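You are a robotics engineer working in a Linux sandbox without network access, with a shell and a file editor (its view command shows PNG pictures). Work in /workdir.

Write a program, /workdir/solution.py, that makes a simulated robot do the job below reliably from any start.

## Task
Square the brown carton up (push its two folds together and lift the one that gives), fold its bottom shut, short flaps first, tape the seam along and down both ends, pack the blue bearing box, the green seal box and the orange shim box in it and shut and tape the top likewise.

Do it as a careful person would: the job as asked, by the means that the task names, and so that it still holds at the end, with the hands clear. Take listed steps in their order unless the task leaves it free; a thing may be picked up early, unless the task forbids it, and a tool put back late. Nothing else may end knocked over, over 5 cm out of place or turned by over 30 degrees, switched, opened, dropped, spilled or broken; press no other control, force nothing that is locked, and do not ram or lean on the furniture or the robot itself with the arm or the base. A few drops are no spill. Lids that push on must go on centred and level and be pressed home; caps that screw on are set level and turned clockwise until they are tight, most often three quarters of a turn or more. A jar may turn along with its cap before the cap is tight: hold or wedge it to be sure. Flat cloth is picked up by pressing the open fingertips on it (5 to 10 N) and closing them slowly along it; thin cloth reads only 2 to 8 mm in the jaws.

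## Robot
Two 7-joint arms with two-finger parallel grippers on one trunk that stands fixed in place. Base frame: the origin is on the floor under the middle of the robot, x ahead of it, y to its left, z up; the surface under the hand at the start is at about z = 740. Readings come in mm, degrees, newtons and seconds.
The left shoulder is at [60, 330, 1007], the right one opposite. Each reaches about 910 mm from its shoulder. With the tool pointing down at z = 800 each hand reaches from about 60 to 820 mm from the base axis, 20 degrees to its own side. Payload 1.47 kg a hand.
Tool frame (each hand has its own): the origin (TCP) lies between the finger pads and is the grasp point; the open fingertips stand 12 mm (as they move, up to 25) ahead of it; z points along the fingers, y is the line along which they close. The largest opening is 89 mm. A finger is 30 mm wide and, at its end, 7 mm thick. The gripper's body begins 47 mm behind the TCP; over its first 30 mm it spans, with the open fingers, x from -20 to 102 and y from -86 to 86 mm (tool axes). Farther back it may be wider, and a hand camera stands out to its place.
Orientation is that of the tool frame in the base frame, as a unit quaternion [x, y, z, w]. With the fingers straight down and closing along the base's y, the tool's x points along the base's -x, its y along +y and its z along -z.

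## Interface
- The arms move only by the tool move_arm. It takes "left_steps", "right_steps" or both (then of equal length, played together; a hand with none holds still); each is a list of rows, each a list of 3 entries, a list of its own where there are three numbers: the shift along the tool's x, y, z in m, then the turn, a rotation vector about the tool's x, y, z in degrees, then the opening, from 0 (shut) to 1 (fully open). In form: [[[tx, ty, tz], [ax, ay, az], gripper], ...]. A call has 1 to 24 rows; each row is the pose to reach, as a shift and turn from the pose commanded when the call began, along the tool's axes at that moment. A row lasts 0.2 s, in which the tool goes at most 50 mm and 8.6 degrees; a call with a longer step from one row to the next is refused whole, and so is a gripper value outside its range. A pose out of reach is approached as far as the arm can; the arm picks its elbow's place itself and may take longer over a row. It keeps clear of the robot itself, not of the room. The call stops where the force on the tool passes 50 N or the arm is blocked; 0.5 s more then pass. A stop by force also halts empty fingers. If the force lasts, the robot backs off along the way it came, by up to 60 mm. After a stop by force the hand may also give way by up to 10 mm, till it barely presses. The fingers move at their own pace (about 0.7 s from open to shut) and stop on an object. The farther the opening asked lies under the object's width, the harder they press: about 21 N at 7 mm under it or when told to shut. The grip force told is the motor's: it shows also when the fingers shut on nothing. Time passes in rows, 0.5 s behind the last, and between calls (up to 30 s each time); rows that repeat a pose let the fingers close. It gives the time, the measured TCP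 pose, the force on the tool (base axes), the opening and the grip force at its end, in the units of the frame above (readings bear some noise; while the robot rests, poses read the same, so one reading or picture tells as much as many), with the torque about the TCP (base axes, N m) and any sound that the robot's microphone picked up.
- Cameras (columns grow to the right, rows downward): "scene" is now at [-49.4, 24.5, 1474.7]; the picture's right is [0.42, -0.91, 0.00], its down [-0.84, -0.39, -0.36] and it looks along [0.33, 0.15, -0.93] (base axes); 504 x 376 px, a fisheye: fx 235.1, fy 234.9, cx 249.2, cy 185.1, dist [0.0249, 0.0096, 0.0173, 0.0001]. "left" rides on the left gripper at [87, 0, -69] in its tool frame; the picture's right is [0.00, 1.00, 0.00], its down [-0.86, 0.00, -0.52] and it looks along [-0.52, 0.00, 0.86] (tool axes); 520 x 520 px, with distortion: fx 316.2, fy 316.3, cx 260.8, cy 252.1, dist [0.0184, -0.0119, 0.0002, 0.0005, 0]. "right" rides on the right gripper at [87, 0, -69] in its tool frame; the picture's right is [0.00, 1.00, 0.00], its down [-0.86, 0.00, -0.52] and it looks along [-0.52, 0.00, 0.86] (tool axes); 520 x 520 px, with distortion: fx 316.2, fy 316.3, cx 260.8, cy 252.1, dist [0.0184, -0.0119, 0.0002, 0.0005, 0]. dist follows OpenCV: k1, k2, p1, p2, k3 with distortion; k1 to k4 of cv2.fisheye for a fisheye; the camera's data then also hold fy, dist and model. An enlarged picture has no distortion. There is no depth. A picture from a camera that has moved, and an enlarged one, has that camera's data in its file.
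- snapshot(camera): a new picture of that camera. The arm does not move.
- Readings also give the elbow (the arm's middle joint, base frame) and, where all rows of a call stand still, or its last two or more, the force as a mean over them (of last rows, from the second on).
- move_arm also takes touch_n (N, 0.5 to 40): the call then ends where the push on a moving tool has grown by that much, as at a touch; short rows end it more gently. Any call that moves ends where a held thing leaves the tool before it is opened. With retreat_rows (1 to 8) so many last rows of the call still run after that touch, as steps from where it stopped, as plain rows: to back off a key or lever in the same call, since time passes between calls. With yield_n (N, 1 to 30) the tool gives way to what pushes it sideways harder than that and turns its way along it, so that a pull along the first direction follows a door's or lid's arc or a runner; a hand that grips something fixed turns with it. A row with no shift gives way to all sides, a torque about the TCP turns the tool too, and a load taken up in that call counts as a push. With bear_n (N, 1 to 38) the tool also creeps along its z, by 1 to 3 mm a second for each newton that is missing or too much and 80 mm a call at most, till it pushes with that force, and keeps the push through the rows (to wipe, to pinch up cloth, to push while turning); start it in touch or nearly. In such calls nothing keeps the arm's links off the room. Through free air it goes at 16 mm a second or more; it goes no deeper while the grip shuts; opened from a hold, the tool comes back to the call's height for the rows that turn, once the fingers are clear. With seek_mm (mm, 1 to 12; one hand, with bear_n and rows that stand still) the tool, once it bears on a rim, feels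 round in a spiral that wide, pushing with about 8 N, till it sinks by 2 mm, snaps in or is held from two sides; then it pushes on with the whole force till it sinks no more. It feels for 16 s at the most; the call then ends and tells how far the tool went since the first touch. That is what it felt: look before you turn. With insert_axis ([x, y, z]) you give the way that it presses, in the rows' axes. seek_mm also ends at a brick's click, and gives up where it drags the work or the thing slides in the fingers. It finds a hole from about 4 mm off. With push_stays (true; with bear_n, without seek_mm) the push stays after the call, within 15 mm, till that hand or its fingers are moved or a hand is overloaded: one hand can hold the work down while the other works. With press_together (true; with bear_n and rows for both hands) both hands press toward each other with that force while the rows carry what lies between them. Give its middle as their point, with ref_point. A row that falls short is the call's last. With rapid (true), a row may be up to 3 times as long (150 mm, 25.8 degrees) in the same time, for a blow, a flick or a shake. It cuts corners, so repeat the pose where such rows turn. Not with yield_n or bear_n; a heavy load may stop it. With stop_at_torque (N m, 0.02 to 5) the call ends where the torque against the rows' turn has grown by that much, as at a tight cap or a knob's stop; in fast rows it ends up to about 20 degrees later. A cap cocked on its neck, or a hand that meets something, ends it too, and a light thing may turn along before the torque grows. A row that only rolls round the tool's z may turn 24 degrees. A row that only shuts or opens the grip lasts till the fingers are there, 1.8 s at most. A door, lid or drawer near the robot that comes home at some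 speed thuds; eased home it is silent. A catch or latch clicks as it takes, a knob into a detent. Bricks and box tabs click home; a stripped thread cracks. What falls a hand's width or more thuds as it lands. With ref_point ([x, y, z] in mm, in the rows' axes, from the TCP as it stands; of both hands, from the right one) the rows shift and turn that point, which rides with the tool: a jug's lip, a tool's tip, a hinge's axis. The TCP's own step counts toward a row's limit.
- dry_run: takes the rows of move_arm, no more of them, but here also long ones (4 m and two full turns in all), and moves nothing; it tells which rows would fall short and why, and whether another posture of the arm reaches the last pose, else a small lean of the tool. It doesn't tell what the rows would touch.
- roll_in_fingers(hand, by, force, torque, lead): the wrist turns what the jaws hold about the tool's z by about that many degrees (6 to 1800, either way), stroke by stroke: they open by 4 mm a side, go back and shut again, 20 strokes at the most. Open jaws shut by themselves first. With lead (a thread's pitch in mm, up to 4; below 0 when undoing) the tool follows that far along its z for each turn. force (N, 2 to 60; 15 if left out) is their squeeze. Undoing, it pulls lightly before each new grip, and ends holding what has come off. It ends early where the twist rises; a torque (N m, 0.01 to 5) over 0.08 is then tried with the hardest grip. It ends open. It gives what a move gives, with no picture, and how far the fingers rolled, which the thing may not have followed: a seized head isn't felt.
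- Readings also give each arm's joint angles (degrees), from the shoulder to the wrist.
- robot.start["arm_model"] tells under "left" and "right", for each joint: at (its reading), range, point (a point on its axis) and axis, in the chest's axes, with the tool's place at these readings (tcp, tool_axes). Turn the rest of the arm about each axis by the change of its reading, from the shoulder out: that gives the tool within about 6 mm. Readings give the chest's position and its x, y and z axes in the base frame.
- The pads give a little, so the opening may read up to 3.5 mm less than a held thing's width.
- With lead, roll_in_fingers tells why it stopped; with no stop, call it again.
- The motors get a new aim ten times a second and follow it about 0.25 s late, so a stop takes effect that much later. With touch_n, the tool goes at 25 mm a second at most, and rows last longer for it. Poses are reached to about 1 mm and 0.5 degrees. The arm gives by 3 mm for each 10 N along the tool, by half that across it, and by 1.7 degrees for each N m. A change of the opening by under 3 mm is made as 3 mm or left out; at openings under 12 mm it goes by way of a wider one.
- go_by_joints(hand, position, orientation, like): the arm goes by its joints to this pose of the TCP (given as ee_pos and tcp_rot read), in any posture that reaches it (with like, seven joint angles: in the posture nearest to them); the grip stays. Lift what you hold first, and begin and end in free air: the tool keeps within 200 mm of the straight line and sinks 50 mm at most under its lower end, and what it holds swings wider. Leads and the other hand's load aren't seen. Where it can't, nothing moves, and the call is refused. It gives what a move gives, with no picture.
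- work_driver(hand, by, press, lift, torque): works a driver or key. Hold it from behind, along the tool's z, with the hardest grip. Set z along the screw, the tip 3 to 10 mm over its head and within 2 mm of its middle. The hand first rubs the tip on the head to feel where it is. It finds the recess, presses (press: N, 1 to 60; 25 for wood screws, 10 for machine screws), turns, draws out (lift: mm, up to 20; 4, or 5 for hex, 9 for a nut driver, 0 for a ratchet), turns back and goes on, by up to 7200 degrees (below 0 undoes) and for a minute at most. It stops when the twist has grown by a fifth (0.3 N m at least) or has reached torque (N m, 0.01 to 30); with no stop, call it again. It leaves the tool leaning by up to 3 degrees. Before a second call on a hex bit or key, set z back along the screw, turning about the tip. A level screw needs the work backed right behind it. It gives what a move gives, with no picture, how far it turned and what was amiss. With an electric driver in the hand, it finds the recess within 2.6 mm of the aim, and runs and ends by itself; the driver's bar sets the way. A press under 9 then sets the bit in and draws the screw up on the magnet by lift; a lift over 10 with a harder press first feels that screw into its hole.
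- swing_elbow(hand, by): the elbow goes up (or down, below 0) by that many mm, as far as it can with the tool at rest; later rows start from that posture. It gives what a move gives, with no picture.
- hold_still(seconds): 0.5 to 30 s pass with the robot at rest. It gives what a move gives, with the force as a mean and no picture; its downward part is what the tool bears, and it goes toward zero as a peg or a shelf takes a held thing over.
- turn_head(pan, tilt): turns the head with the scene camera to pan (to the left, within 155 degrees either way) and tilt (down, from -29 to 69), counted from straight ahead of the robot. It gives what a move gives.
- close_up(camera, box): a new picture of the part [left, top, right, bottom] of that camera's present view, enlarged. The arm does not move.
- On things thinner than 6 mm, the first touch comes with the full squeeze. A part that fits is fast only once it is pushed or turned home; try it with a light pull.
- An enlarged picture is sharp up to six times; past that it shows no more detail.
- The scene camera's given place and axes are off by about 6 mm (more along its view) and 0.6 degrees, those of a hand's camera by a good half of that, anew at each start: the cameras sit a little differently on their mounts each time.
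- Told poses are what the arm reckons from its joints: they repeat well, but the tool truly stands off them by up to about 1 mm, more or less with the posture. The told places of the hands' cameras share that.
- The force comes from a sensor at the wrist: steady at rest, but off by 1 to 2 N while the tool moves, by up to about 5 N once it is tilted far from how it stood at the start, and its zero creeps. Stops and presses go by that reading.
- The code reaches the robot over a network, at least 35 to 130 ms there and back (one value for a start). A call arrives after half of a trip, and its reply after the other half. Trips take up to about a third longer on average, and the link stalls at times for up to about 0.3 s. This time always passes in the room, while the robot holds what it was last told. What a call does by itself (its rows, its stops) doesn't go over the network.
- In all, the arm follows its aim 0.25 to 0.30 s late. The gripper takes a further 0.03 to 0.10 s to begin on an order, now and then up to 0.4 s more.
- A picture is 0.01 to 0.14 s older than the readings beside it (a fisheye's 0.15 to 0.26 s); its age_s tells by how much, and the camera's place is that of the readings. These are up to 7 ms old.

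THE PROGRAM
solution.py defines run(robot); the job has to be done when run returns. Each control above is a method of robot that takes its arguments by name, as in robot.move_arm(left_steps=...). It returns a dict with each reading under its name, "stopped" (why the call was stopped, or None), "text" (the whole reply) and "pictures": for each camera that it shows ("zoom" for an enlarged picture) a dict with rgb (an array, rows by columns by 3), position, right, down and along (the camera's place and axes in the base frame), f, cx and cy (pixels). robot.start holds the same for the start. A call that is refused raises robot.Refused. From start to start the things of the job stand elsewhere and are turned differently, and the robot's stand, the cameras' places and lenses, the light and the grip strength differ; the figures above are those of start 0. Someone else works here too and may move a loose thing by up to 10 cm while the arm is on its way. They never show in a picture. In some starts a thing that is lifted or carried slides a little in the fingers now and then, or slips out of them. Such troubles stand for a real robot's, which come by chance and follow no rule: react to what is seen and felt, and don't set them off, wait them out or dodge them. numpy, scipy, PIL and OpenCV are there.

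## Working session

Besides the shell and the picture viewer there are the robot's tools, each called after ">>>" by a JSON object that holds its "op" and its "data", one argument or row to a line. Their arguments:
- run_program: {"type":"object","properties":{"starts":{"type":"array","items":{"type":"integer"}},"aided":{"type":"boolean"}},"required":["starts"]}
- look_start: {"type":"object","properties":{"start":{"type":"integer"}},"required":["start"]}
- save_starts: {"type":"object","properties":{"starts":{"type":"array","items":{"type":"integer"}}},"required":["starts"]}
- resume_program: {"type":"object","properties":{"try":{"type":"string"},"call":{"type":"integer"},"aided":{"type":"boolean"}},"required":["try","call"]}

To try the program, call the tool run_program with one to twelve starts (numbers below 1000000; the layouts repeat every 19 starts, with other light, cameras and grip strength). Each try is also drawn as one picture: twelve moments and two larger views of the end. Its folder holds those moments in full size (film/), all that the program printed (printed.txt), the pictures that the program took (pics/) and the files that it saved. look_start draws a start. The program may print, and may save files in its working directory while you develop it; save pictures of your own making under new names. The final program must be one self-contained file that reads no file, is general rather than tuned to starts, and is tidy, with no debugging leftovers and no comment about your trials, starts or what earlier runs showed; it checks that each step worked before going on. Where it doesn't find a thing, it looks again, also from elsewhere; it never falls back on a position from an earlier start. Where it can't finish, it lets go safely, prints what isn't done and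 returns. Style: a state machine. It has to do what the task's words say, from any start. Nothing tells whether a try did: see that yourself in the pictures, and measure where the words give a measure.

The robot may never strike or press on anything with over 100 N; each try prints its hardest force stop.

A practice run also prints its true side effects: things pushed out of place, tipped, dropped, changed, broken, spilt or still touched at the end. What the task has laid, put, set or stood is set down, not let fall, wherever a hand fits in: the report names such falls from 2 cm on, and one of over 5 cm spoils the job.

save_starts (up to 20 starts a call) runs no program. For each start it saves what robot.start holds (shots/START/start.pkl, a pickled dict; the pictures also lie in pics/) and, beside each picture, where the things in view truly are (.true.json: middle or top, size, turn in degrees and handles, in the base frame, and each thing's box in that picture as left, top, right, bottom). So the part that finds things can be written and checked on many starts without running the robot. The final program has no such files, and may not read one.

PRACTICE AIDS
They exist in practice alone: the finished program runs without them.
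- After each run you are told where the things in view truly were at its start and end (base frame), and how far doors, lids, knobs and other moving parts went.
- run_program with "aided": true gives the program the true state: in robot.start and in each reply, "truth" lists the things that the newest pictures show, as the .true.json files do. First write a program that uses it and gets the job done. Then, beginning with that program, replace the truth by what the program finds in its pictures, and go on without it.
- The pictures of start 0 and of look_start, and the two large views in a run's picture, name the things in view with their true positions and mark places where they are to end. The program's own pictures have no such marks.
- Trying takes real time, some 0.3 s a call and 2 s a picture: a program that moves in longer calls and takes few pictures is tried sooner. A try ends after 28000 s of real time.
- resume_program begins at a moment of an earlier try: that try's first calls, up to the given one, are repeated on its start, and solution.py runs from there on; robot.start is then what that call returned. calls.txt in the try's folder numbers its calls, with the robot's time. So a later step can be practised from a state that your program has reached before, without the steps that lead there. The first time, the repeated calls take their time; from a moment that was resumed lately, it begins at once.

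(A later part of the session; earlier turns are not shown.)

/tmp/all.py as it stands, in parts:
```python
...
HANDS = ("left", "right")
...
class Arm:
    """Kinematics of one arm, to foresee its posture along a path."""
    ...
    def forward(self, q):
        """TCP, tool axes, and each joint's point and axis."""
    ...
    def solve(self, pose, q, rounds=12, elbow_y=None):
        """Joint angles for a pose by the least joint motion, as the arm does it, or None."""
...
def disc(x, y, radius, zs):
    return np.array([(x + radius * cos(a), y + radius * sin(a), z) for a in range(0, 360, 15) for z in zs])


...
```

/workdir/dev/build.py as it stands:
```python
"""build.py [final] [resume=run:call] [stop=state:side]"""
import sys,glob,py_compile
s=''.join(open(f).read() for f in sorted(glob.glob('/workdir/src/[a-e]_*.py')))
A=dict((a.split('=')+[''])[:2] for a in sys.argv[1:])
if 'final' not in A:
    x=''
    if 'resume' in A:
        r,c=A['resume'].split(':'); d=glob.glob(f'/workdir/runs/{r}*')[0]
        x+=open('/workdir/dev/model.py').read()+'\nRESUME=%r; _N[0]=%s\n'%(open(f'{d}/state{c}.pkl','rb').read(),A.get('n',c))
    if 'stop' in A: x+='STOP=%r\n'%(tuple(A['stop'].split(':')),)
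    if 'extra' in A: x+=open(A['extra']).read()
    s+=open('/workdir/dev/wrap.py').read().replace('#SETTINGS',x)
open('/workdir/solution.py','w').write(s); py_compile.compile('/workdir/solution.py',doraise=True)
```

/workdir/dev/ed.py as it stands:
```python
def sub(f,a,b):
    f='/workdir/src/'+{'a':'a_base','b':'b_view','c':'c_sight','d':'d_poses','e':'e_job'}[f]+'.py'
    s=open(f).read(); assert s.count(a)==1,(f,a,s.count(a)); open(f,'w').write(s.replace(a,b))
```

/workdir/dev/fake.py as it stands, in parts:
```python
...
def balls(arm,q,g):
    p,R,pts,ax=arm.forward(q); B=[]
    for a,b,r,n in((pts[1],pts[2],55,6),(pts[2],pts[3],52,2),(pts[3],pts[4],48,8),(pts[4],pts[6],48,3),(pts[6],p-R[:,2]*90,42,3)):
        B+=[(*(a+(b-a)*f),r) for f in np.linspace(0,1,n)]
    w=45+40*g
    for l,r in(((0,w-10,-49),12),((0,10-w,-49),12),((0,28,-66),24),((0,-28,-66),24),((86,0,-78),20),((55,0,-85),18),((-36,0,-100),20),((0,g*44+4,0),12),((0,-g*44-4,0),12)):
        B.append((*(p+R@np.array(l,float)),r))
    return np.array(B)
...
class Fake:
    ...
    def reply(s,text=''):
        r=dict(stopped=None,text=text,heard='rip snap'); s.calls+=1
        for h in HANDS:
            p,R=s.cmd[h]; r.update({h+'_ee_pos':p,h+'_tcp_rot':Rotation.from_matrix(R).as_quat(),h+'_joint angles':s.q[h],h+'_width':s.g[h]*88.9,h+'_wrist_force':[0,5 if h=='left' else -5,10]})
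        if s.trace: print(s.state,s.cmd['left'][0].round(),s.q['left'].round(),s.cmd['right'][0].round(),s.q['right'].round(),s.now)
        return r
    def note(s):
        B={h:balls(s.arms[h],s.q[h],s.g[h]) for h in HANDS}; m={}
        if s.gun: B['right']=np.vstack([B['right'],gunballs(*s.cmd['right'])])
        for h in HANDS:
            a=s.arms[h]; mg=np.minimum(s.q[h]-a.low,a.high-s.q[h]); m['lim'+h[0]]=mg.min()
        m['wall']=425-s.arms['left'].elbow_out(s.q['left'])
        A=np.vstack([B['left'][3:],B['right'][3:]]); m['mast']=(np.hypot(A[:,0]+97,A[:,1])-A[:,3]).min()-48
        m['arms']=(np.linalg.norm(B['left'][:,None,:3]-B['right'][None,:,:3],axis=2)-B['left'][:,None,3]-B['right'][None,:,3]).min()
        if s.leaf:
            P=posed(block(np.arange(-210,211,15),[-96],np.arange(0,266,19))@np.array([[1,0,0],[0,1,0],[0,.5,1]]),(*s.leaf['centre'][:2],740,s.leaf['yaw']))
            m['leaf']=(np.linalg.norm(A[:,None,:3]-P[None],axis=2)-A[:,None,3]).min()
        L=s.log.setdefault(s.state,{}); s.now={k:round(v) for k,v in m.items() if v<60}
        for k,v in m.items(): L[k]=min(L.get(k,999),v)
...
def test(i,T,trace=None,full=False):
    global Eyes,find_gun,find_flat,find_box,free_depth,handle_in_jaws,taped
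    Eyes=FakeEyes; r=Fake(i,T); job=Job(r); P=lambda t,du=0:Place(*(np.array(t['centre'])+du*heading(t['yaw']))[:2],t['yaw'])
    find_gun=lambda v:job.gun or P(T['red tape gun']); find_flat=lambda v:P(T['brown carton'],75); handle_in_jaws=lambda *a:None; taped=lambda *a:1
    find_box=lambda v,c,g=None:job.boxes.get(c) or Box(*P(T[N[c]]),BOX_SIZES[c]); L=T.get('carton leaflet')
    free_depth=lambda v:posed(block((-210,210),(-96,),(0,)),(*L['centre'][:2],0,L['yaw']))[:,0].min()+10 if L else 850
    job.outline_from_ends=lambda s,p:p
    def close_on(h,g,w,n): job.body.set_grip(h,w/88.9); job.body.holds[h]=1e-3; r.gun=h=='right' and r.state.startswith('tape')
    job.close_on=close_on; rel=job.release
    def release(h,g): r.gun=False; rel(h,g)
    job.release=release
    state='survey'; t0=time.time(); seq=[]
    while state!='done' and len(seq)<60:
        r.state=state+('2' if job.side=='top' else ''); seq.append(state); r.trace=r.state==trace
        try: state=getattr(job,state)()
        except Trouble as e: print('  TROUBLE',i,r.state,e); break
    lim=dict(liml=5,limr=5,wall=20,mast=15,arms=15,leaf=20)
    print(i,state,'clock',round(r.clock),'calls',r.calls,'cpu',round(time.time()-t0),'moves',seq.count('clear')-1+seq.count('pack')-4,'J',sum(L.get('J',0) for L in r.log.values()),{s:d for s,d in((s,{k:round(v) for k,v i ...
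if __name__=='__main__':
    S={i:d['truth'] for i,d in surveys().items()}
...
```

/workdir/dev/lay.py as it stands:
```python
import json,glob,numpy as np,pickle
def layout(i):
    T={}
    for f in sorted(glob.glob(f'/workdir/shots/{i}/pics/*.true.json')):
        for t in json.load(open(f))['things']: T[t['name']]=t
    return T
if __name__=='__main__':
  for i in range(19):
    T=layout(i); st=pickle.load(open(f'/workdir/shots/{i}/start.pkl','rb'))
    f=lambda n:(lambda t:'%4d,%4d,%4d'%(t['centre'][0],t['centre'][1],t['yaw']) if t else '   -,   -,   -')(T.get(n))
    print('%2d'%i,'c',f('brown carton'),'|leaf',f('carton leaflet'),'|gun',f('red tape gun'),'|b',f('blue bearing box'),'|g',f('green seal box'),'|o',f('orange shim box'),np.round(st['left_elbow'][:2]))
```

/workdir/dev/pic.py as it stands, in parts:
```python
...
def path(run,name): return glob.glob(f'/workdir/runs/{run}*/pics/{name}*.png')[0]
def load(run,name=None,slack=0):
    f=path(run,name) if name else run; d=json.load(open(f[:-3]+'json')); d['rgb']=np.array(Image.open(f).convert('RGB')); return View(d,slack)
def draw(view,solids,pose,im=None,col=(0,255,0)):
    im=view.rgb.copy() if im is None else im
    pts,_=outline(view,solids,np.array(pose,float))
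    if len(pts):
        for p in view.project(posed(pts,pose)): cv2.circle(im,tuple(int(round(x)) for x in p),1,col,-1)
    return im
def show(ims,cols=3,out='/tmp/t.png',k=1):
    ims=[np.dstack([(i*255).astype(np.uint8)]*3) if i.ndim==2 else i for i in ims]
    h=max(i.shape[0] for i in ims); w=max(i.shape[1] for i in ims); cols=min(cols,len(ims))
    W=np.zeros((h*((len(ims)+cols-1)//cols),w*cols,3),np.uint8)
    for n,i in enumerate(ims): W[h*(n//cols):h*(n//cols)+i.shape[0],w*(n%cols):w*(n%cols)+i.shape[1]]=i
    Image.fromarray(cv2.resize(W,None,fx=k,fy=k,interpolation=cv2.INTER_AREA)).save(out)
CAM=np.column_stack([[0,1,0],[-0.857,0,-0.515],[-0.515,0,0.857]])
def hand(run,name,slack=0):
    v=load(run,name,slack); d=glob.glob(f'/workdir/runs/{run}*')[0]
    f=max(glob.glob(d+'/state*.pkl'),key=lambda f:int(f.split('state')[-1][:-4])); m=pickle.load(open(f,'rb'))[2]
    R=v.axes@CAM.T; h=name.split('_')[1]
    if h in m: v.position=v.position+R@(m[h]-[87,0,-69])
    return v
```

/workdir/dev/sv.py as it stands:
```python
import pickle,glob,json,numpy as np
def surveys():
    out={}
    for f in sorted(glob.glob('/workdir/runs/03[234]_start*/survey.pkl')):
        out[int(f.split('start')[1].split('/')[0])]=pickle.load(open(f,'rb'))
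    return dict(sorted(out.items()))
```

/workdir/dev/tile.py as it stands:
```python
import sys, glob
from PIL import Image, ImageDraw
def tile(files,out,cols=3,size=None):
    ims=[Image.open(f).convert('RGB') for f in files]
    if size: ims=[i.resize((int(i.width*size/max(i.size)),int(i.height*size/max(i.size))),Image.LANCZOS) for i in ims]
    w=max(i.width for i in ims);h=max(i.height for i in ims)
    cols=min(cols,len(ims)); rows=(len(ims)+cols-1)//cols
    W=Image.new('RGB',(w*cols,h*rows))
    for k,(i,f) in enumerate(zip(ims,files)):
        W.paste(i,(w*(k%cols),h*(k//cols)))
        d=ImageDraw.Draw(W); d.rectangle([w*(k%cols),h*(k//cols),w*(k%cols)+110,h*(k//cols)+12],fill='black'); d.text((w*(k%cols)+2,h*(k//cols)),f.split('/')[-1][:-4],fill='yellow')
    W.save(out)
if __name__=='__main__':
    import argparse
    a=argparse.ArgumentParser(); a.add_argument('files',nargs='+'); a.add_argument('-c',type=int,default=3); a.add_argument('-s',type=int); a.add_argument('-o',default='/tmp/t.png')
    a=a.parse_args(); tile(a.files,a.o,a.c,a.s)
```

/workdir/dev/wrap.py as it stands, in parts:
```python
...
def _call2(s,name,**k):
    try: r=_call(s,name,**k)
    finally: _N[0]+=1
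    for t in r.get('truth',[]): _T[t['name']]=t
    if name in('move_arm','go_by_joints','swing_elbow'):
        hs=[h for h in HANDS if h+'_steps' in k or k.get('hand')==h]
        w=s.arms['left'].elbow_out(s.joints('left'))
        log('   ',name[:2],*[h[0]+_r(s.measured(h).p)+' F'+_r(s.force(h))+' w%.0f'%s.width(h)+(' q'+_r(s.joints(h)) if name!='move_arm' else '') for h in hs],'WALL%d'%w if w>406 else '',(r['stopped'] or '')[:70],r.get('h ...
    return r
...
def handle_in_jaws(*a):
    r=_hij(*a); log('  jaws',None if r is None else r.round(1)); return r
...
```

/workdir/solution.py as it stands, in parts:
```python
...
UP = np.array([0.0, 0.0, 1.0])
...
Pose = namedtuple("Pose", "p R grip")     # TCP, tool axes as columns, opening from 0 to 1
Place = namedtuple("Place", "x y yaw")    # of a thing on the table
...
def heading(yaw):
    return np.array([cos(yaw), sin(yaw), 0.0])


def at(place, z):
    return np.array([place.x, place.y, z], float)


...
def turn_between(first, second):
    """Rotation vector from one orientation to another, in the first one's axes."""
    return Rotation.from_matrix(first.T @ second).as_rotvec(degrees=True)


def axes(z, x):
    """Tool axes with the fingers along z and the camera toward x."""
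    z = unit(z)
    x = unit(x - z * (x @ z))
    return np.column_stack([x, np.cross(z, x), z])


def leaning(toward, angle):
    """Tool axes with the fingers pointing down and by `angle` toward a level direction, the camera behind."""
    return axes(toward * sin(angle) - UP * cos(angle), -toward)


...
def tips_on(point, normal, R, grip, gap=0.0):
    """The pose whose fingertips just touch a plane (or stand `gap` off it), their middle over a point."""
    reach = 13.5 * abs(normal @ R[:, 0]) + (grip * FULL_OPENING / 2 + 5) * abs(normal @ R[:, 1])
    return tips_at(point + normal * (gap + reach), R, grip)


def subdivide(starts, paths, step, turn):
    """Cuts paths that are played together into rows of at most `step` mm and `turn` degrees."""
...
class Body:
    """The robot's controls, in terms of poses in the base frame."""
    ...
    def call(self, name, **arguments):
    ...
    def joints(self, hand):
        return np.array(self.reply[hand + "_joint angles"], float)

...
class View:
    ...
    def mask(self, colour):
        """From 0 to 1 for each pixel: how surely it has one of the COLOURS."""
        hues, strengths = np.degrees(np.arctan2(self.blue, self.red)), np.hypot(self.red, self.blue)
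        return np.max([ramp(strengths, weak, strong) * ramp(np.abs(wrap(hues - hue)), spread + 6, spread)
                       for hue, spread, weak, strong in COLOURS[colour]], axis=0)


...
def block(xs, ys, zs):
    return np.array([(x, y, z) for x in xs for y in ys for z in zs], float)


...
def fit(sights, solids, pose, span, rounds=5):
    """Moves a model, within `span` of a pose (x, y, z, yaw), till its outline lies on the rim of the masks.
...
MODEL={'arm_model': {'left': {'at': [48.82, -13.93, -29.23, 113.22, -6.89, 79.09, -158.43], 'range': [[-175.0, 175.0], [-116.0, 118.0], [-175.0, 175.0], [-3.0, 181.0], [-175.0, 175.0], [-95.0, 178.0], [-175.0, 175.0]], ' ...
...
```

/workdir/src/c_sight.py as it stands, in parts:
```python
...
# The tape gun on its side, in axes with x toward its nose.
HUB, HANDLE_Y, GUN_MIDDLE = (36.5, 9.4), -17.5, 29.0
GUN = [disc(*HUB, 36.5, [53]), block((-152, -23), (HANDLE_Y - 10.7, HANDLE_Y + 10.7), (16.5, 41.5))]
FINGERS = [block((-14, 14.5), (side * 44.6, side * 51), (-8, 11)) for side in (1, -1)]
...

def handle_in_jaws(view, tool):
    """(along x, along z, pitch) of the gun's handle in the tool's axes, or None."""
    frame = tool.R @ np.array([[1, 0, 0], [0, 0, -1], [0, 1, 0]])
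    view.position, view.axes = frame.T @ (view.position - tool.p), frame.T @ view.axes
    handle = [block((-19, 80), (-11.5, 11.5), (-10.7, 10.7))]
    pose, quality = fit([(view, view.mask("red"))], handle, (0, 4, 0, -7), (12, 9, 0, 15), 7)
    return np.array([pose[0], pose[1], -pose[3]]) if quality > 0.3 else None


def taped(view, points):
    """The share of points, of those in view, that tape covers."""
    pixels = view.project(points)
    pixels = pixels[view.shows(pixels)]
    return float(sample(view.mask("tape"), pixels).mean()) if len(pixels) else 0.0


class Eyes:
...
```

View /workdir/runs/037_start14/film.png

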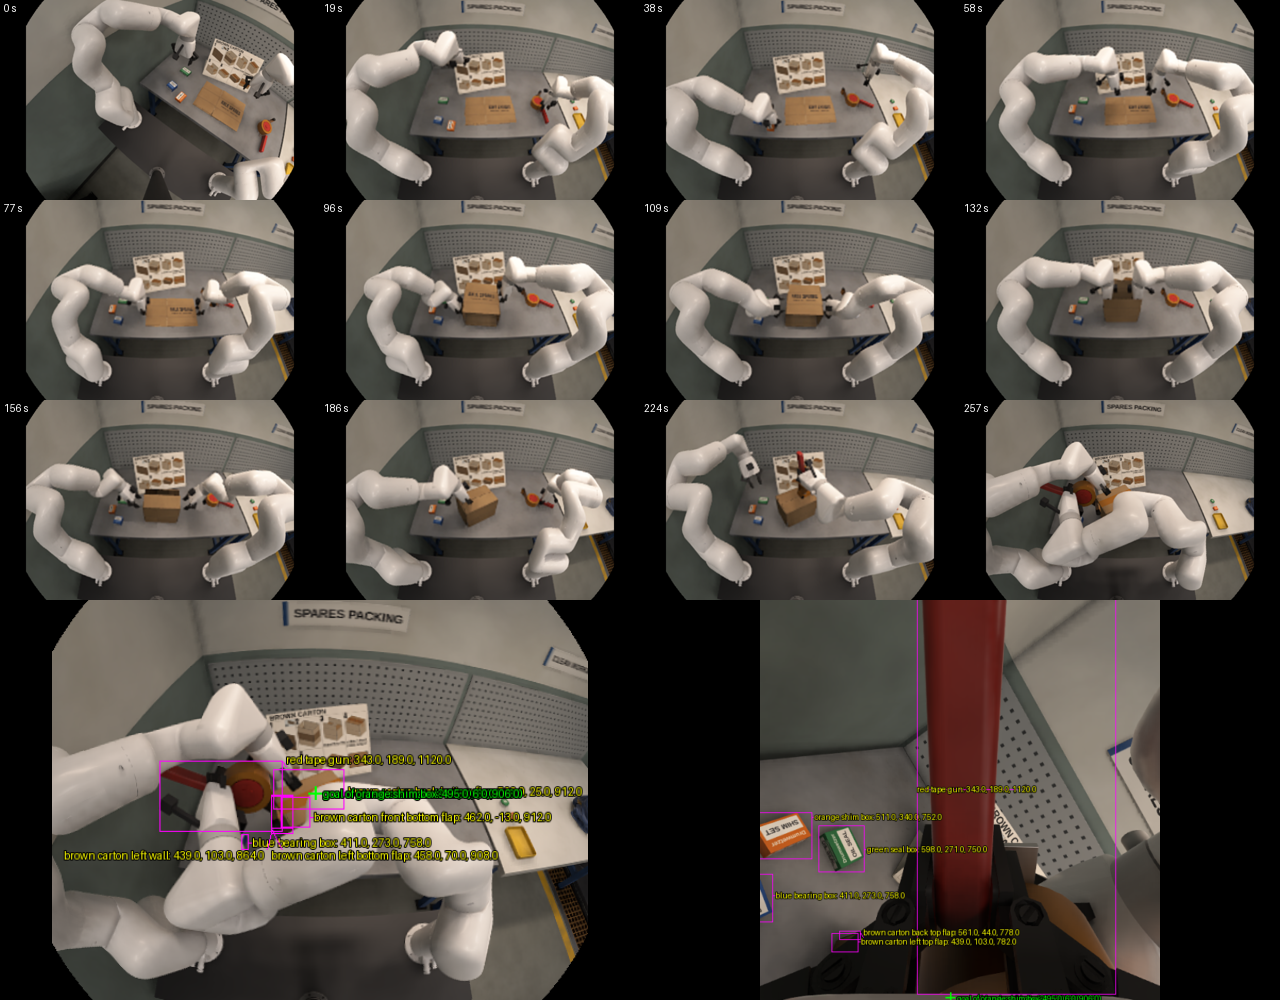

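```bash
cd /workdir && python3 dev/fake.py 14 tape | tail -32 | cut -c1-200; grep -n "would meet" runs/037_start14/calls.txt | head -3 | cut -c1-400; python3 dev/tile.py runs/037_start14/pics/143_right.png runs/037_start14/pics/150_right.png -c 2
```

```text
tape [463.  61. 934.] [ 30.  -7.   1. 138.  25.  29. 131.] [ 508.  -25. 1109.] [-14.  -6.  53. 150.  12. -48. -11.] {'liml': 43, 'limr': 31, 'wall': 48}
tape [463.  61. 949.] [ 30.  -8.   1. 137.  24.  31. 133.] [ 508.  -25. 1109.] [-14.  -6.  53. 150.  12. -48. -11.] {'liml': 42, 'limr': 31, 'wall': 44}
tape [ 508.  246. 1031.] [ 20.  15. -24.  89.  24. 101.  36.] [ 508.  -25. 1109.] [-14.  -6.  53. 150.  12. -48. -11.] {'limr': 31, 'wall': 53}
tape [ 508.  246. 1031.] [ 20.  15. -24.  89.  24. 101.  36.] [ 508.  -25. 1109.] [-14.  -6.  53. 150.  12. -48. -11.] {'limr': 31, 'wall': 53}
tape [ 508.  246. 1031.] [ 20.  15. -24.  89.  24. 101.  36.] [ 456.   65. 1107.] [  1.  12.  66. 137.  46. -62. -56.] {'limr': 33, 'wall': 53}
tape [ 508.  246. 1031.] [ 20.  15. -24.  89.  24. 101.  36.] [ 456.   65. 1107.] [  8.   9.  58. 137.  46. -60. -53.] {'limr': 35, 'wall': 53}
tape [ 508.  246. 1031.] [ 20.  15. -24.  89.  24. 101.  36.] [ 422.  124. 1096.] [ 25.  23.  54. 125.  53. -72. -76.] {'limr': 23, 'wall': 53}
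tape [ 508.  246. 1031.] [ 20.  15. -24.  89.  24. 101.  36.] [ 422.  124. 1096.] [ 46.  16.  29. 127.  55. -65. -69.] {'limr': 30, 'wall': 53}
tape [ 508.  246. 1031.] [ 20.  15. -24.  89.  24. 101.  36.] [ 388.  182. 1076.] [ 56.  29.  28. 113.  59. -73. -87.] {'limr': 22, 'wall': 53}
tape [ 508.  246. 1031.] [ 20.  15. -24.  89.  24. 101.  36.] [ 371.  212. 1056.] [ 62.  36.  26. 105.  60. -77. -99.] {'limr': 18, 'wall': 53}
tape [524.  93. 956.] [ 30.  24. -18.  90.  31.  88.  46.] [ 371.  212. 1056.] [ 62.  36.  26. 105.  60. -77. -99.] {'limr': 18, 'arms': 41}
tape [524.  93. 935.] [ 30.  25. -18.  92.  31.  85.  45.] [ 371.  212. 1056.] [ 62.  36.  26. 105.  60. -77. -99.] {'limr': 18, 'arms': 35}
tape [524.  93. 935.] [ 30.  25. -18.  92.  31.  85.  45.] [ 365.  223. 1027.] [  64.   41.   24.  102.   59.  -79. -100.] {'limr': 16, 'arms': 43}
tape [524.  93. 935.] [ 30.  25. -18.  92.  31.  85.  45.] [365. 223. 979.] [ 65.  47.  23. 102.  56. -82. -94.] {'limr': 13, 'arms': 55}
tape [524.  93. 935.] [ 30.  25. -18.  92.  31.  85.  45.] [372. 210. 997.] [ 61.  43.  25. 107.  55. -80. -87.] {'limr': 15, 'arms': 50}
tape [524.  93. 935.] [ 30.  25. -18.  92.  31.  85.  45.] [ 380.  197. 1009.] [ 58.  39.  27. 111.  55. -79. -81.] {'limr': 16, 'arms': 45}
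tape [524.  93. 935.] [ 30.  25. -18.  92.  31.  85.  45.] [ 388.  182. 1019.] [ 55.  36.  29. 115.  54. -78. -74.] {'limr': 17, 'arms': 41}
tape [524.  93. 935.] [ 30.  25. -18.  92.  31.  85.  45.] [ 368.  217. 1019.] [ 59.  40.  29. 106.  57. -78. -79.] {'limr': 17, 'arms': 56}
tape [ 508.  246. 1031.] [ 21.  15. -24.  89.  24. 101.  36.] [ 368.  217. 1019.] [ 59.  40.  29. 106.  57. -78. -79.] {'limr': 17, 'wall': 53}
tape [ 508.  246. 1031.] [ 21.  15. -24.  89.  24. 101.  36.] [ 392.  176. 1149.] [ 52.  20.  32. 109.  66. -67. -91.] {'limr': 28, 'wall': 53, 'arms': 32}
tape [ 508.  246. 1031.] [ 21.  15. -24.  89.  24. 101.  36.] [ 392.  176. 1149.] [ 60.  19.  23. 110.  68. -64. -90.] {'limr': 31, 'wall': 53, 'arms': 32}
tape [ 508.  246. 1031.] [ 21.  15. -24.  89.  24. 101.  36.] [ 492.    2. 1170.] [ 42. -10.   8. 142.  34. -40. -34.] {'limr': 39, 'wall': 53}
tape [ 508.  246. 1031.] [ 21.  15. -24.  89.  24. 101.  36.] [ 492.    2. 1170.] [ 42. -10.   8. 142.  34. -40. -34.] {'limr': 39, 'wall': 53}
tape [ 508.  246. 1031.] [ 21.  15. -24.  89.  24. 101.  36.] [ 588. -164. 1153.] [ 48.  -5. -46. 139. -44. -44.  41.] {'limr': 42, 'wall': 53}
tape [ 508.  246. 1031.] [ 21.  15. -24.  89.  24. 101.  36.] [ 588. -164. 1153.] [ 48.  -5. -46. 139. -44. -44.  41.] {'limr': 42, 'wall': 53}
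tape [ 508.  246. 1031.] [ 21.  15. -24.  89.  24. 101.  36.] [ 653. -276. 1105.] [ 26.  26. -50. 117. -57. -74.  84.] {'limr': 21, 'wall': 53}
tape [ 508.  246. 1031.] [ 21.  15. -24.  89.  24. 101.  36.] [ 653. -276. 1105.] [  3.  19. -23. 119. -61. -66.  77.] {'limr': 29, 'wall': 53}
tape [ 508.  246. 1031.] [ 21.  15. -24.  89.  24. 101.  36.] [ 589. -508.  864.] [ -4.  34. -13. 144.   4. -64.  99.] {'limr': 31, 'wall': 53}
tape [ 508.  246. 1031.] [ 21.  15. -24.  89.  24. 101.  36.] [ 584. -527.  773.] [-47.  35.  26. 108. -12.  40. 104.] {'wall': 53}
tape [ 508.  246. 1031.] [ 21.  15. -24.  89.  24. 101.  36.] [ 584. -527.  773.] [-47.  35.  26. 108. -12.  40. 104.] {'wall': 53}
tape [ 508.  246. 1031.] [ 21.  15. -24.  89.  24. 101.  36.] [ 584. -527.  988.] [-51.  18.  32.  94.  -3.  69. 101.] {'wall': 53}
14 done clock 620 calls 286 cpu 8 moves 1 J 19 {'survey': {'wall': -4}, 'tape': {'wall': 14}}
```

View /tmp/t.png

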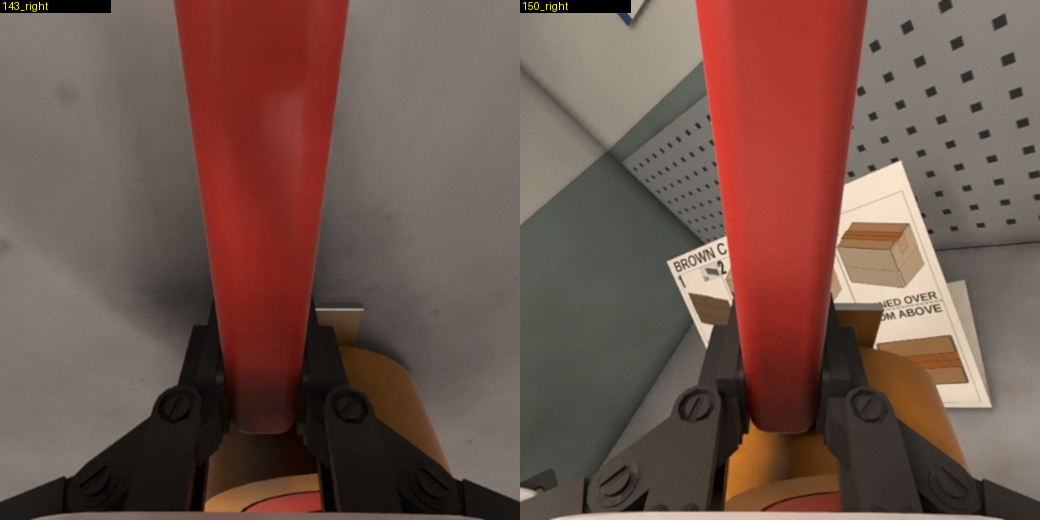

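```bash
cd /workdir && sed -i "s/+(' q'+_r(s.joints(h)) if name!='move_arm' else '') for h in hs\]/+' q'+_r(s.joints(h)) for h in hs]/" dev/wrap.py && cat > /tmp/x1.py <<'E'
def probe(robot):
    robot.start['arm_model']=MODEL['arm_model']; b=Body(robot)
    print(b.joints('left').round(),b.joints('right').round(),b.reply['left_elbow'],b.reply['right_elbow'])
    place=Place(494,5,-60); top=914; way, far = -heading(place.yaw), heading(place.yaw + 90)
    def beside(along,out,up,yaw=100,lean=30): return tips_on(at(place, top + up) + way * along + far * out, UP, leaning(-heading(place.yaw + yaw), lean), 0.5)
    def dry(name,path):
        base=b.pose['left']; rows=subdivide([base],[path],45,8)[0]
        r=robot.dry_run(left_steps=[[(base.R.T @ (row.p - base.p) / 1000).tolist(), turn_between(base.R, row.R).tolist(), float(row.grip)] for row in rows])
        print(name,len(rows),r['text'][:420].replace('\n',' '))
    dry('same',[beside(60,98,50),beside(60,58,15),beside(60,58,-6)])
    dry('along85',[beside(85,98,50),beside(85,58,-6)])
    dry('lean40',[beside(60,98,50,100,40),beside(60,58,-6,100,40)])
    dry('yaw120',[beside(60,98,50,120),beside(60,58,-6,120)])
    r=b.call('swing_elbow',hand='left',by=100); print(b.joints('left').round(),b.reply['left_elbow']); dry('raised',[beside(60,98,50),beside(60,58,15),beside(60,58,-6)])
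    r=b.call('swing_elbow',hand='right',by=-60); print(b.joints('right').round(),b.reply['right_elbow']); dry('right low',[beside(60,98,50),beside(60,58,15),beside(60,58,-6)])
E
python3 dev/build.py resume=037:107 extra=/tmp/x1.py && echo "run=probe" >> solution.py; sed -n '138,145p' runs/037_start14/calls.txt | cut -c1-150
python3 - <<'E'
exec(open('/workdir/dev/pic.py').read())
ims=[]
for n in('143_right','150_right'):
    v=hand('037',n); R=v.axes@CAM.T; v0=load('037',n); tool=Pose(v0.position-R@[87,0,-69],R,0)
    print(handle_in_jaws(v,tool))
    for sl in(0,.7,1.5):
      v.slack=sl
      for hh,w in((11.5,10.7),(8,10.7),(11.5,9),(9,10)):
        handle = [block((-19, 80), (-hh, hh), (-w, w))]
        pose, quality = fit([(v, v.mask("red"))], handle, (0, 4, 0, -7), (12, 9, 0, 15), 7); print(sl,hh,w,pose.round(1),round(quality,2))
    ims.append(draw(v,[block((-19, 80), (-11.5, 11.5), (-10.7, 10.7))],(0,4,0,-7)))
ims.append(v.mask('red'))
show(ims)
E
```

```text
138 231.9 s move_arm
139 232.9 s swing_elbow
140 235.4 s move_arm
141 238.4 s move_arm
142 239.8 s move_arm
143 240.6 s move_arm
144 243.3 s go_by_joints
145 244.3 s move_arm
None
0 11.5 10.7 [-3.9  2.2  0.  -8.7] 0.25
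0 8 10.7 [ 2.8 -4.6  0.  -6.4] 0.31
0 11.5 9 [13.9 -7.9  0.  -8.9] 0.24
0 9 10 [ 8.6 -7.   0.  -7.1] 0.3
0.7 11.5 10.7 [-3.9  2.1  0.  -8.6] 0.32
0.7 8 10.7 [ 1.4 -3.9  0.  -7. ] 0.37
0.7 11.5 9 [13.9 -7.8  0.  -8.9] 0.32
0.7 9 10 [ 8.5 -6.8  0.  -7.3] 0.36
1.5 11.5 10.7 [-3.9  2.5  0.  -7.2] 0.48
1.5 8 10.7 [ 0.2 -2.8  0.  -5. ] 0.51
1.5 11.5 9 [13.8 -7.6  0.  -8.3] 0.43
1.5 9 10 [ 7.7 -5.9  0.  -4.2] 0.5
None
0 11.5 10.7 [-19.9   9.6   0.  -16.8] 0.18
0 8 10.7 [-20.8   6.3   0.  -16.4] 0.19
0 11.5 9 [-17.9   6.1   0.  -23.8] 0.2
0 9 10 [ -0.6  -2.1   0.  -10.4] 0.21
0.7 11.5 10.7 [-20.1  10.    0.  -16.3] 0.21
0.7 8 10.7 [-20.5   6.5   0.  -15.8] 0.23
0.7 11.5 9 [-17.9   6.2   0.  -24. ] 0.23
0.7 9 10 [  0.5  -2.6   0.  -10.2] 0.28
1.5 11.5 10.7 [-20.   10.2   0.  -15.8] 0.4
1.5 8 10.7 [-21.8   7.4   0.  -15.7] 0.44
1.5 11.5 9 [-17.9   6.3   0.  -23.8] 0.37
1.5 9 10 [ -4.9   0.1   0.  -12.4] 0.44
```

View /tmp/t.png

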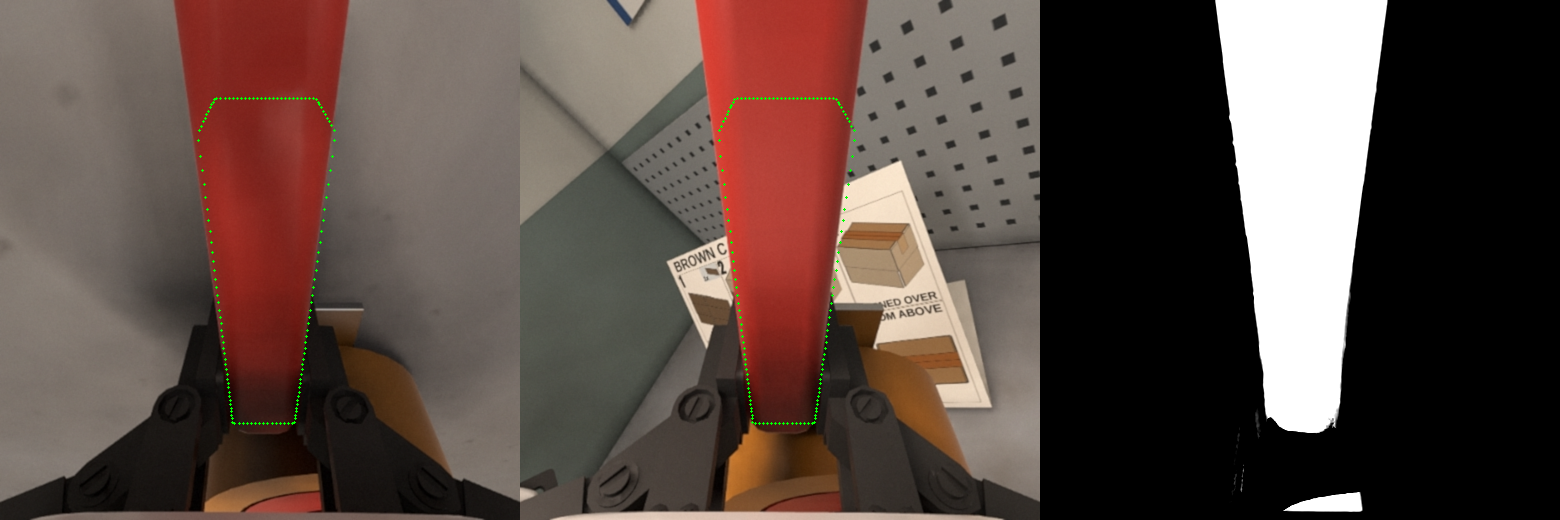

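```bash
cd /workdir && python3 - <<'E'
exec(open('/workdir/dev/ed.py').read())
s=open('src/c_sight.py').read(); a=s.index('def handle_in_jaws'); b=s.index('def taped')
s=s[:a]+'''def handle_in_jaws(view, tool):
    """(along x, along z, pitch) of the gun's handle in the tool's axes, by how wide it looks; or None."""
    widths = view.mask("red")[:, 140:380].sum(axis=1)
    rows = np.arange(10, 280, 5)
    end = rows[-1] + np.argmax(widths[rows[-1]:] < 0.3 * widths[rows[-1]])
    if widths[rows].min() < 50 or end == rows[-1]:
        return None
    camera, down, along = np.array([view.position - tool.p, *view.axes.T[1:]]) @ tool.R
    rays = along + np.outer((np.r_[rows, end] - view.centre[1]) / view.focal[1], down)
    points = camera + rays[:-1] * (view.focal[0] * HANDLE_WIDTH / widths[rows])[:, None]
    slope, z = np.polyfit(points[:, 0], points[:, 2], 1)
    depth = (z + slope * camera[0] - camera[2]) / (rays[-1, 2] - slope * rays[-1, 0])
    return np.array([camera[0] + rays[-1, 0] * depth, z, -math.degrees(math.atan(slope))])


'''+s[b:]
open('src/c_sight.py','w').write(s)
sub('c','''HUB, HANDLE_Y, GUN_MIDDLE = (36.5, 9.4), -17.5, 29.0
GUN = [disc(*HUB, 36.5, [53]), block((-152, -23), (HANDLE_Y - 10.7, HANDLE_Y + 10.7), (16.5, 41.5))]''',
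'''HUB, HANDLE_Y, HANDLE_WIDTH, GUN_MIDDLE = (36.5, 9.4), -17.5, 21.4, 29.0
GUN = [disc(*HUB, 36.5, [53]),
       block((-152, -23), (HANDLE_Y - HANDLE_WIDTH / 2, HANDLE_Y + HANDLE_WIDTH / 2), (16.5, 41.5))]''')
exec(open('/workdir/dev/pic.py').read())
for n in('143_right','150_right'):
    v=hand('037',n); R=v.axes@CAM.T; v0=load('037',n); tool=Pose(v0.position-R@[87,0,-69],R,0)
    print(handle_in_jaws(v,tool))
E
```

```text
[-26.22720079  -8.59115294   6.93546448]
[-28.55748601  -7.11372748   7.46896479]
```

>>> {"op": "resume_program", "data": {
  "try": "037_start14",
  "call": 141,
  "aided": false
}}

```text
start 14: the program ran to its end; ended at 241 s after 8 calls; force stops 0; side effects: sp gun is still touched; picture: runs/038_start14/film.png
truly, at the start (base frame, mm): brown carton middle [520.0, -17.0, 742.0], turned -88.0 degrees; blue bearing box middle [411.0, 273.0, 758.0], turned 81.0 degrees; brown carton inside top [478.0, -19.0, 818.0], turned -88.0 degrees; green seal box middle [598.0, 271.0, 750.0], turned 84.0 degrees; orange shim box middle [378.0, 175.0, 752.0], turned 175.0 degrees; brown carton back wall middle [526.0, -167.0, 751.0], turned to 178.0 degrees (shut 90.0, open 0.0); brown carton back top flap middle [612.0, -164.0, 751.0], turned to 0.0 degrees (shut 90.0, open 0.0); brown carton back bottom flap middle [440.0, -171.0, 751.0], turned to 0.0 degrees (shut 90.0, open 0.0); brown carton front top flap middle [606.0, -14.0, 742.0], turned to 0.0 degrees (shut 90.0, open 0.0); brown carton left wall middle [518.0, 18.0, 748.0], turned to 2.0 degrees (shut 90.0, open 0.0); brown carton front bottom flap middle [433.0, -21.0, 742.0], turned to 0.0 degrees (shut 90.0, open 0.0); brown carton left top flap middle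 [601.0, 21.0, 748.0], turned to 0.0 degrees (shut 90.0, open 0.0); brown carton left bottom flap middle [436.0, 14.0, 748.0], turned to 0.0 degrees (shut 90.0, open 0.0); carton leaflet middle [822.0, -24.0, 873.0], turned -75.0 degrees; red tape gun middle [534.0, -492.0, 769.0], turned 1.0 degrees
truly, at the end (base frame, mm): brown carton middle [429.0, -33.0, 864.0], turned -60.0 degrees; green seal box middle [598.0, 271.0, 750.0], turned 84.0 degrees; orange shim box middle [511.0, 340.0, 752.0], turned -180.0 degrees; red tape gun middle [394.0, 178.0, 1046.0], turned -61.0 degrees; brown carton left bottom flap middle [458.0, 70.0, 908.0], turned to 90.0 degrees (shut 90.0, open 0.0); brown carton left wall middle [439.0, 103.0, 864.0], turned to 89.9 degrees (shut 90.0, open 0.0); brown carton back bottom flap middle [529.0, 25.0, 912.0], turned to 90.3 degrees (shut 90.0, open 0.0); brown carton front bottom flap middle [462.0, -13.0, 912.0], turned to 90.3 degrees (shut 90.0, open 0.0); brown carton left top flap middle [439.0, 103.0, 782.0], turned to 0.0 degrees (shut 90.0, open 0.0); brown carton front top flap middle [429.0, -32.0, 778.0], turned to 0.4 degrees (shut 90.0, open 0.0)
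truly, parts that move: brown carton back wall turns from 90 (shut) to 0 (open) degrees: 178 at the start, 89.3 to 178 on the way, 90.1 at the end; brown carton back top flap turns from 90 (shut) to 0 (open) degrees: 0 at the start, 0 to 0.8 on the way, 0.8 at the end; brown carton back bottom flap turns from 90 (shut) to 0 (open) degrees: 0 at the start, 0 to 90.3 on the way, 90.3 at the end; brown carton front top flap turns from 90 (shut) to 0 (open) degrees: 0 at the start, 0 to 1.2 on the way, 0.4 at the end; brown carton left wall turns from 90 (shut) to 0 (open) degrees: 2 at the start, 2 to 90.8 on the way, 89.9 at the end; brown carton front bottom flap turns from 90 (shut) to 0 (open) degrees: 0 at the start, 0 to 90.3 on the way, 90.3 at the end; brown carton left top flap turns from 90 (shut) to 0 (open) degrees: 0 at the start, 0 to 0 on the way, 0 at the end; brown carton left bottom flap turns from 90 (shut) to 0 (open) degrees: 0 at the start, 0 to 156.6 on the way, 90 at the end
[ 17.  14. -20.  90.  23. 100.  36.] [  56.   39.   33.  104.   57.  -80. -101.] [178.1, 312.1, 1279.9] [156.0, -132.8, 1208.1]
same 7 left hand would fall short: row 4 (row 4: the arm would meet the other arm; short by 12.0 mm and 0.0 degrees; another posture of the arm reaches the last pose)
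along85 5 every row is in reach
lean40 6 left hand would fall short: row 3, 4, 5, 6 (row 3: the arm would meet the other arm; short by 17.0 mm and 1.0 degrees; no clear posture reaches the last pose from here; it does with the tool turned by [10.0, -11.0, 0.0] degrees about the base axes)
yaw120 6 every row is in reach
[ 17.  14. -20.  90.  23. 100.  36.] [178.1, 312.1, 1279.9]
raised 7 left hand would fall short: row 4 (row 4: the arm would meet the other arm; short by 12.0 mm and 0.0 degrees; another posture of the arm reaches the last pose)
[  40.   52.   59.  101.   44.  -93. -114.] [220.0, -137.2, 1166.8]
right low 7 left hand would fall short: row 2, 3, 4, 5, 6, 7 (row 2: the arm would meet the other arm; short by 37.0 mm and 0.0 degrees; no clear posture reaches the last pose from here; it does with the tool turned by [10.0, -11.0, 0.0] degrees about the base axes)
```

```bash
cd /workdir && cat > /tmp/c.py <<'E'
import sys; sys.path.insert(0,'/workdir/dev'); sys.argv=['x']
src=open('/workdir/dev/fake.py').read().split("if __name__")[0]; exec(src)
st=pickle.load(open('/workdir/shots/14/start.pkl','rb')); A={h:Arm(st,h) for h in HANDS}
place=Place(494,5,-60); top=914; way, far = -heading(place.yaw), heading(place.yaw + 90)
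def beside(along,out,up,yaw=100,lean=30): return tips_on(at(place, top + up) + way * along + far * out, UP, leaning(-heading(place.yaw + yaw), lean), 0.5)
names=['ua%d'%i for i in range(6)]+['el0','el1']+['fa%d'%i for i in range(8)]+['wr0','wr1','wr2','h0','h1','h2','g0','g1','g2','g3','cam','cam2','back','f0','f1']
for qr in([56,39,33,104,57,-80,-101],[40,52,59,101,44,-93,-114]):
  qr=np.array(qr,float); Br=balls(A['right'],qr,.25); print(A['right'].forward(qr)[2].round().tolist())
  for nm,path in(('same',[beside(60,98,50),beside(60,58,15),beside(60,58,-6)]),('85',[beside(85,98,50),beside(85,58,-6)]),('lean40',[beside(60,98,50,100,40),beside(60,58,-6,100,40)]),('120',[beside(60,98,50,120),beside(60,58,-6,120)])):
    q=np.array([17,14,-20,90,23,100,36.]); o=[]
    for ps in subdivide([Pose(*A['left'].forward(q)[:2],0)],[path],45,8)[0]:
        q=A['left'].solve(ps,q); Bl=balls(A['left'],q,.5)
        D=np.linalg.norm(Bl[:,None,:3]-Br[None,:,:3],axis=2)-Bl[:,None,3]-Br[None,:,3]; i,j=np.unravel_index(D.argmin(),D.shape); o.append('%d %s-%s'%(D.min(),names[i],names[j]))
    print(nm,o,A['left'].forward(q)[2][3].round())
E
python3 /tmp/c.py
```

```text
[[60.0, -330.0, 1007.0], [60.0, -330.0, 1007.0], [163.0, -177.0, 1235.0], [159.0, -133.0, 1207.0], [125.0, 160.0, 1016.0], [125.0, 160.0, 1016.0], [239.0, 151.0, 1062.0]]
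same ['75 ua1-fa7', '72 ua1-fa7', '69 ua1-fa7', '64 fa1-cam', '67 ua1-fa7', '67 fa2-cam', '60 fa2-cam'] [ 214.  265. 1253.]
85 ['75 ua1-fa7', '72 ua1-fa7', '68 ua1-fa7', '69 ua1-fa7', '65 fa2-cam'] [ 202.  274. 1263.]
lean40 ['74 ua1-fa7', '71 ua1-fa7', '66 fa1-cam', '40 el1-cam', '49 fa1-cam', '50 fa1-cam'] [ 243.  266. 1233.]
120 ['76 ua1-fa7', '75 ua1-fa7', '73 ua1-fa7', '71 ua1-fa7', '72 ua1-fa7', '61 fa3-cam'] [ 182.  279. 1274.]
[[60.0, -330.0, 1007.0], [60.0, -330.0, 1007.0], [237.0, -182.0, 1188.0], [221.0, -136.0, 1166.0], [119.0, 171.0, 1030.0], [119.0, 171.0, 1030.0], [236.0, 151.0, 1064.0]]
same ['59 ua1-fa7', '57 ua1-fa7', '54 ua1-fa7', '51 ua1-fa7', '52 ua1-fa7', '53 ua1-fa7', '52 ua1-fa7'] [ 214.  265. 1253.]
85 ['59 ua1-fa7', '56 ua1-fa7', '53 ua1-fa7', '54 ua1-fa7', '55 ua1-fa7'] [ 202.  274. 1263.]
lean40 ['58 ua1-fa7', '55 ua1-fa7', '52 ua1-fa7', '38 el1-cam', '48 fa1-cam', '48 fa1-cam'] [ 243.  266. 1233.]
120 ['60 ua1-fa7', '59 ua1-fa7', '58 ua1-fa7', '56 ua1-fa7', '57 ua1-fa7', '57 ua1-fa7'] [ 182.  279. 1274.]
```

```bash
cd /workdir && python3 - <<'E'
s=open('dev/fake.py').read()
s=s.replace("""        if s.gun: B['right']=np""","""        m['links']=(np.linalg.norm(B['left'][:19,None,:3]-B['right'][None,:,:3],axis=2)-B['left'][:19,None,3]-B['right'][None,:,3]).min()
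        if s.gun: B['right']=np""").replace("arms=15,leaf=20)","arms=15,leaf=20,links=75)")
open('dev/fake.py','w').write(s)
E
for y in -15 -30; do sed -i -E "s/Place\(self.home.x, -?[0-9]+, -60\)/Place(self.home.x, $y, -60)/" src/e_job.py; echo y $y; python3 dev/fake.py 14,15,0,17,16,9 | cut -c1-330; done
```

```text
y -15
14 done clock 607 calls 282 cpu 7 moves 1 J 15 {'survey': {'wall': -4}, 'fold_short': {'links': 72}, 'fold_long': {'links': 47}, 'tape': {'links': 62}, 'fold_short2': {'links': 72}, 'fold_long2': {'links': 47}}
15 done clock 635 calls 289 cpu 8 moves 1 J 22 {'survey': {'wall': 4}, 'stand': {'wall': 17}, 'fold_short': {'links': 72}, 'fold_long': {'links': 47}, 'tape': {'links': 60, 'wall': 6, 'leaf': 2}, 'fold_short2': {'links': 72}, 'fold_long2': {'links': 47}, 'tape2': {'leaf': 2}}
  IK fail tape right [ 582. -526.  814.] [-175.  -28.  146.  138.  -31.  -30.  131.]
  TROUBLE 17 tape a pose was out of reach
17 tape clock 282 calls 132 cpu 4 moves -2 J 7 {'survey': {'wall': -2}, 'fold_short': {'links': 72}, 'fold_long': {'links': 47}, 'tape': {'links': 62, 'limr': -5}}
0 done clock 633 calls 293 cpu 8 moves 2 J 17 {'survey': {'wall': -2}, 'fold_short': {'links': 72}, 'fold_long': {'links': 47}, 'tape': {'links': 62}, 'fold_short2': {'links': 72}, 'fold_long2': {'links': 47}}
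  IK fail tape right [ 582. -526.  814.] [-175.  -28.  146.  138.  -31.  -30.  131.]
  TROUBLE 9 tape a pose was out of reach
9 tape clock 256 calls 120 cpu 3 moves -4 J 6 {'survey': {'wall': -1}, 'fold_short': {'links': 72}, 'fold_long': {'links': 47}, 'tape': {'links': 61, 'limr': -5}}
16 done clock 617 calls 285 cpu 8 moves 1 J 17 {'survey': {'wall': 12}, 'fold_short': {'links': 72}, 'fold_long': {'links': 47}, 'tape': {'links': 61}, 'pack2': {'wall': 17}, 'fold_short2': {'links': 72}, 'fold_long2': {'links': 47}}
y -30
  IK fail tape right [ 582. -526.  814.] [-175.  -28.  146.  138.  -31.  -30.  131.]
  TROUBLE 14 tape a pose was out of reach
14 tape clock 251 calls 120 cpu 3 moves -3 J 5 {'survey': {'wall': -4}, 'fold_short': {'links': 72}, 'fold_long': {'links': 47}, 'tape': {'links': 64, 'limr': -7}}
  IK fail tape right [ 582. -526.  814.] [-175.  -28.  146.  138.  -31.  -30.  131.]
  TROUBLE 0 tape a pose was out of reach
0 tape clock 278 calls 132 cpu 4 moves -2 J 7 {'survey': {'wall': -2}, 'fold_short': {'links': 72}, 'fold_long': {'links': 47}, 'tape': {'links': 63, 'limr': -7}}
15 done clock 632 calls 289 cpu 8 moves 1 J 22 {'survey': {'wall': 4}, 'stand': {'wall': 17}, 'fold_short': {'links': 72}, 'fold_long': {'links': 47}, 'tape': {'links': 61, 'wall': 10, 'leaf': 2}, 'set_on_bottom': {'wall': 20}, 'fold_short2': {'links': 72}, 'fold_long2': {'links': 47}, 'tape2': {'leaf': 2}}
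  IK fail tape right [ 582. -526.  814.] [-175.  -28.  146.  138.  -31.  -30.  131.]
  TROUBLE 17 tape a pose was out of reach
17 tape clock 281 calls 132 cpu 4 moves -2 J 7 {'survey': {'wall': -2}, 'fold_short': {'links': 72}, 'fold_long': {'links': 47}, 'tape': {'links': 63, 'limr': -8}}
  IK fail tape right [ 582. -526.  814.] [-175.  -28.  146.  138.  -31.  -30.  131.]
  TROUBLE 16 tape a pose was out of reach
16 tape clock 238 calls 112 cpu 3 moves -4 J 5 {'survey': {'wall': 12}, 'fold_short': {'links': 72}, 'fold_long': {'links': 47}, 'tape': {'links': 63, 'limr': -8}}
  IK fail tape right [ 582. -526.  814.] [-175.  -28.  146.  138.  -31.  -30.  131.]
  TROUBLE 9 tape a pose was out of reach
9 tape clock 255 calls 120 cpu 3 moves -4 J 6 {'survey': {'wall': -1}, 'fold_short': {'links': 72}, 'fold_long': {'links': 47}, 'tape': {'links': 63, 'limr': -8}}
```

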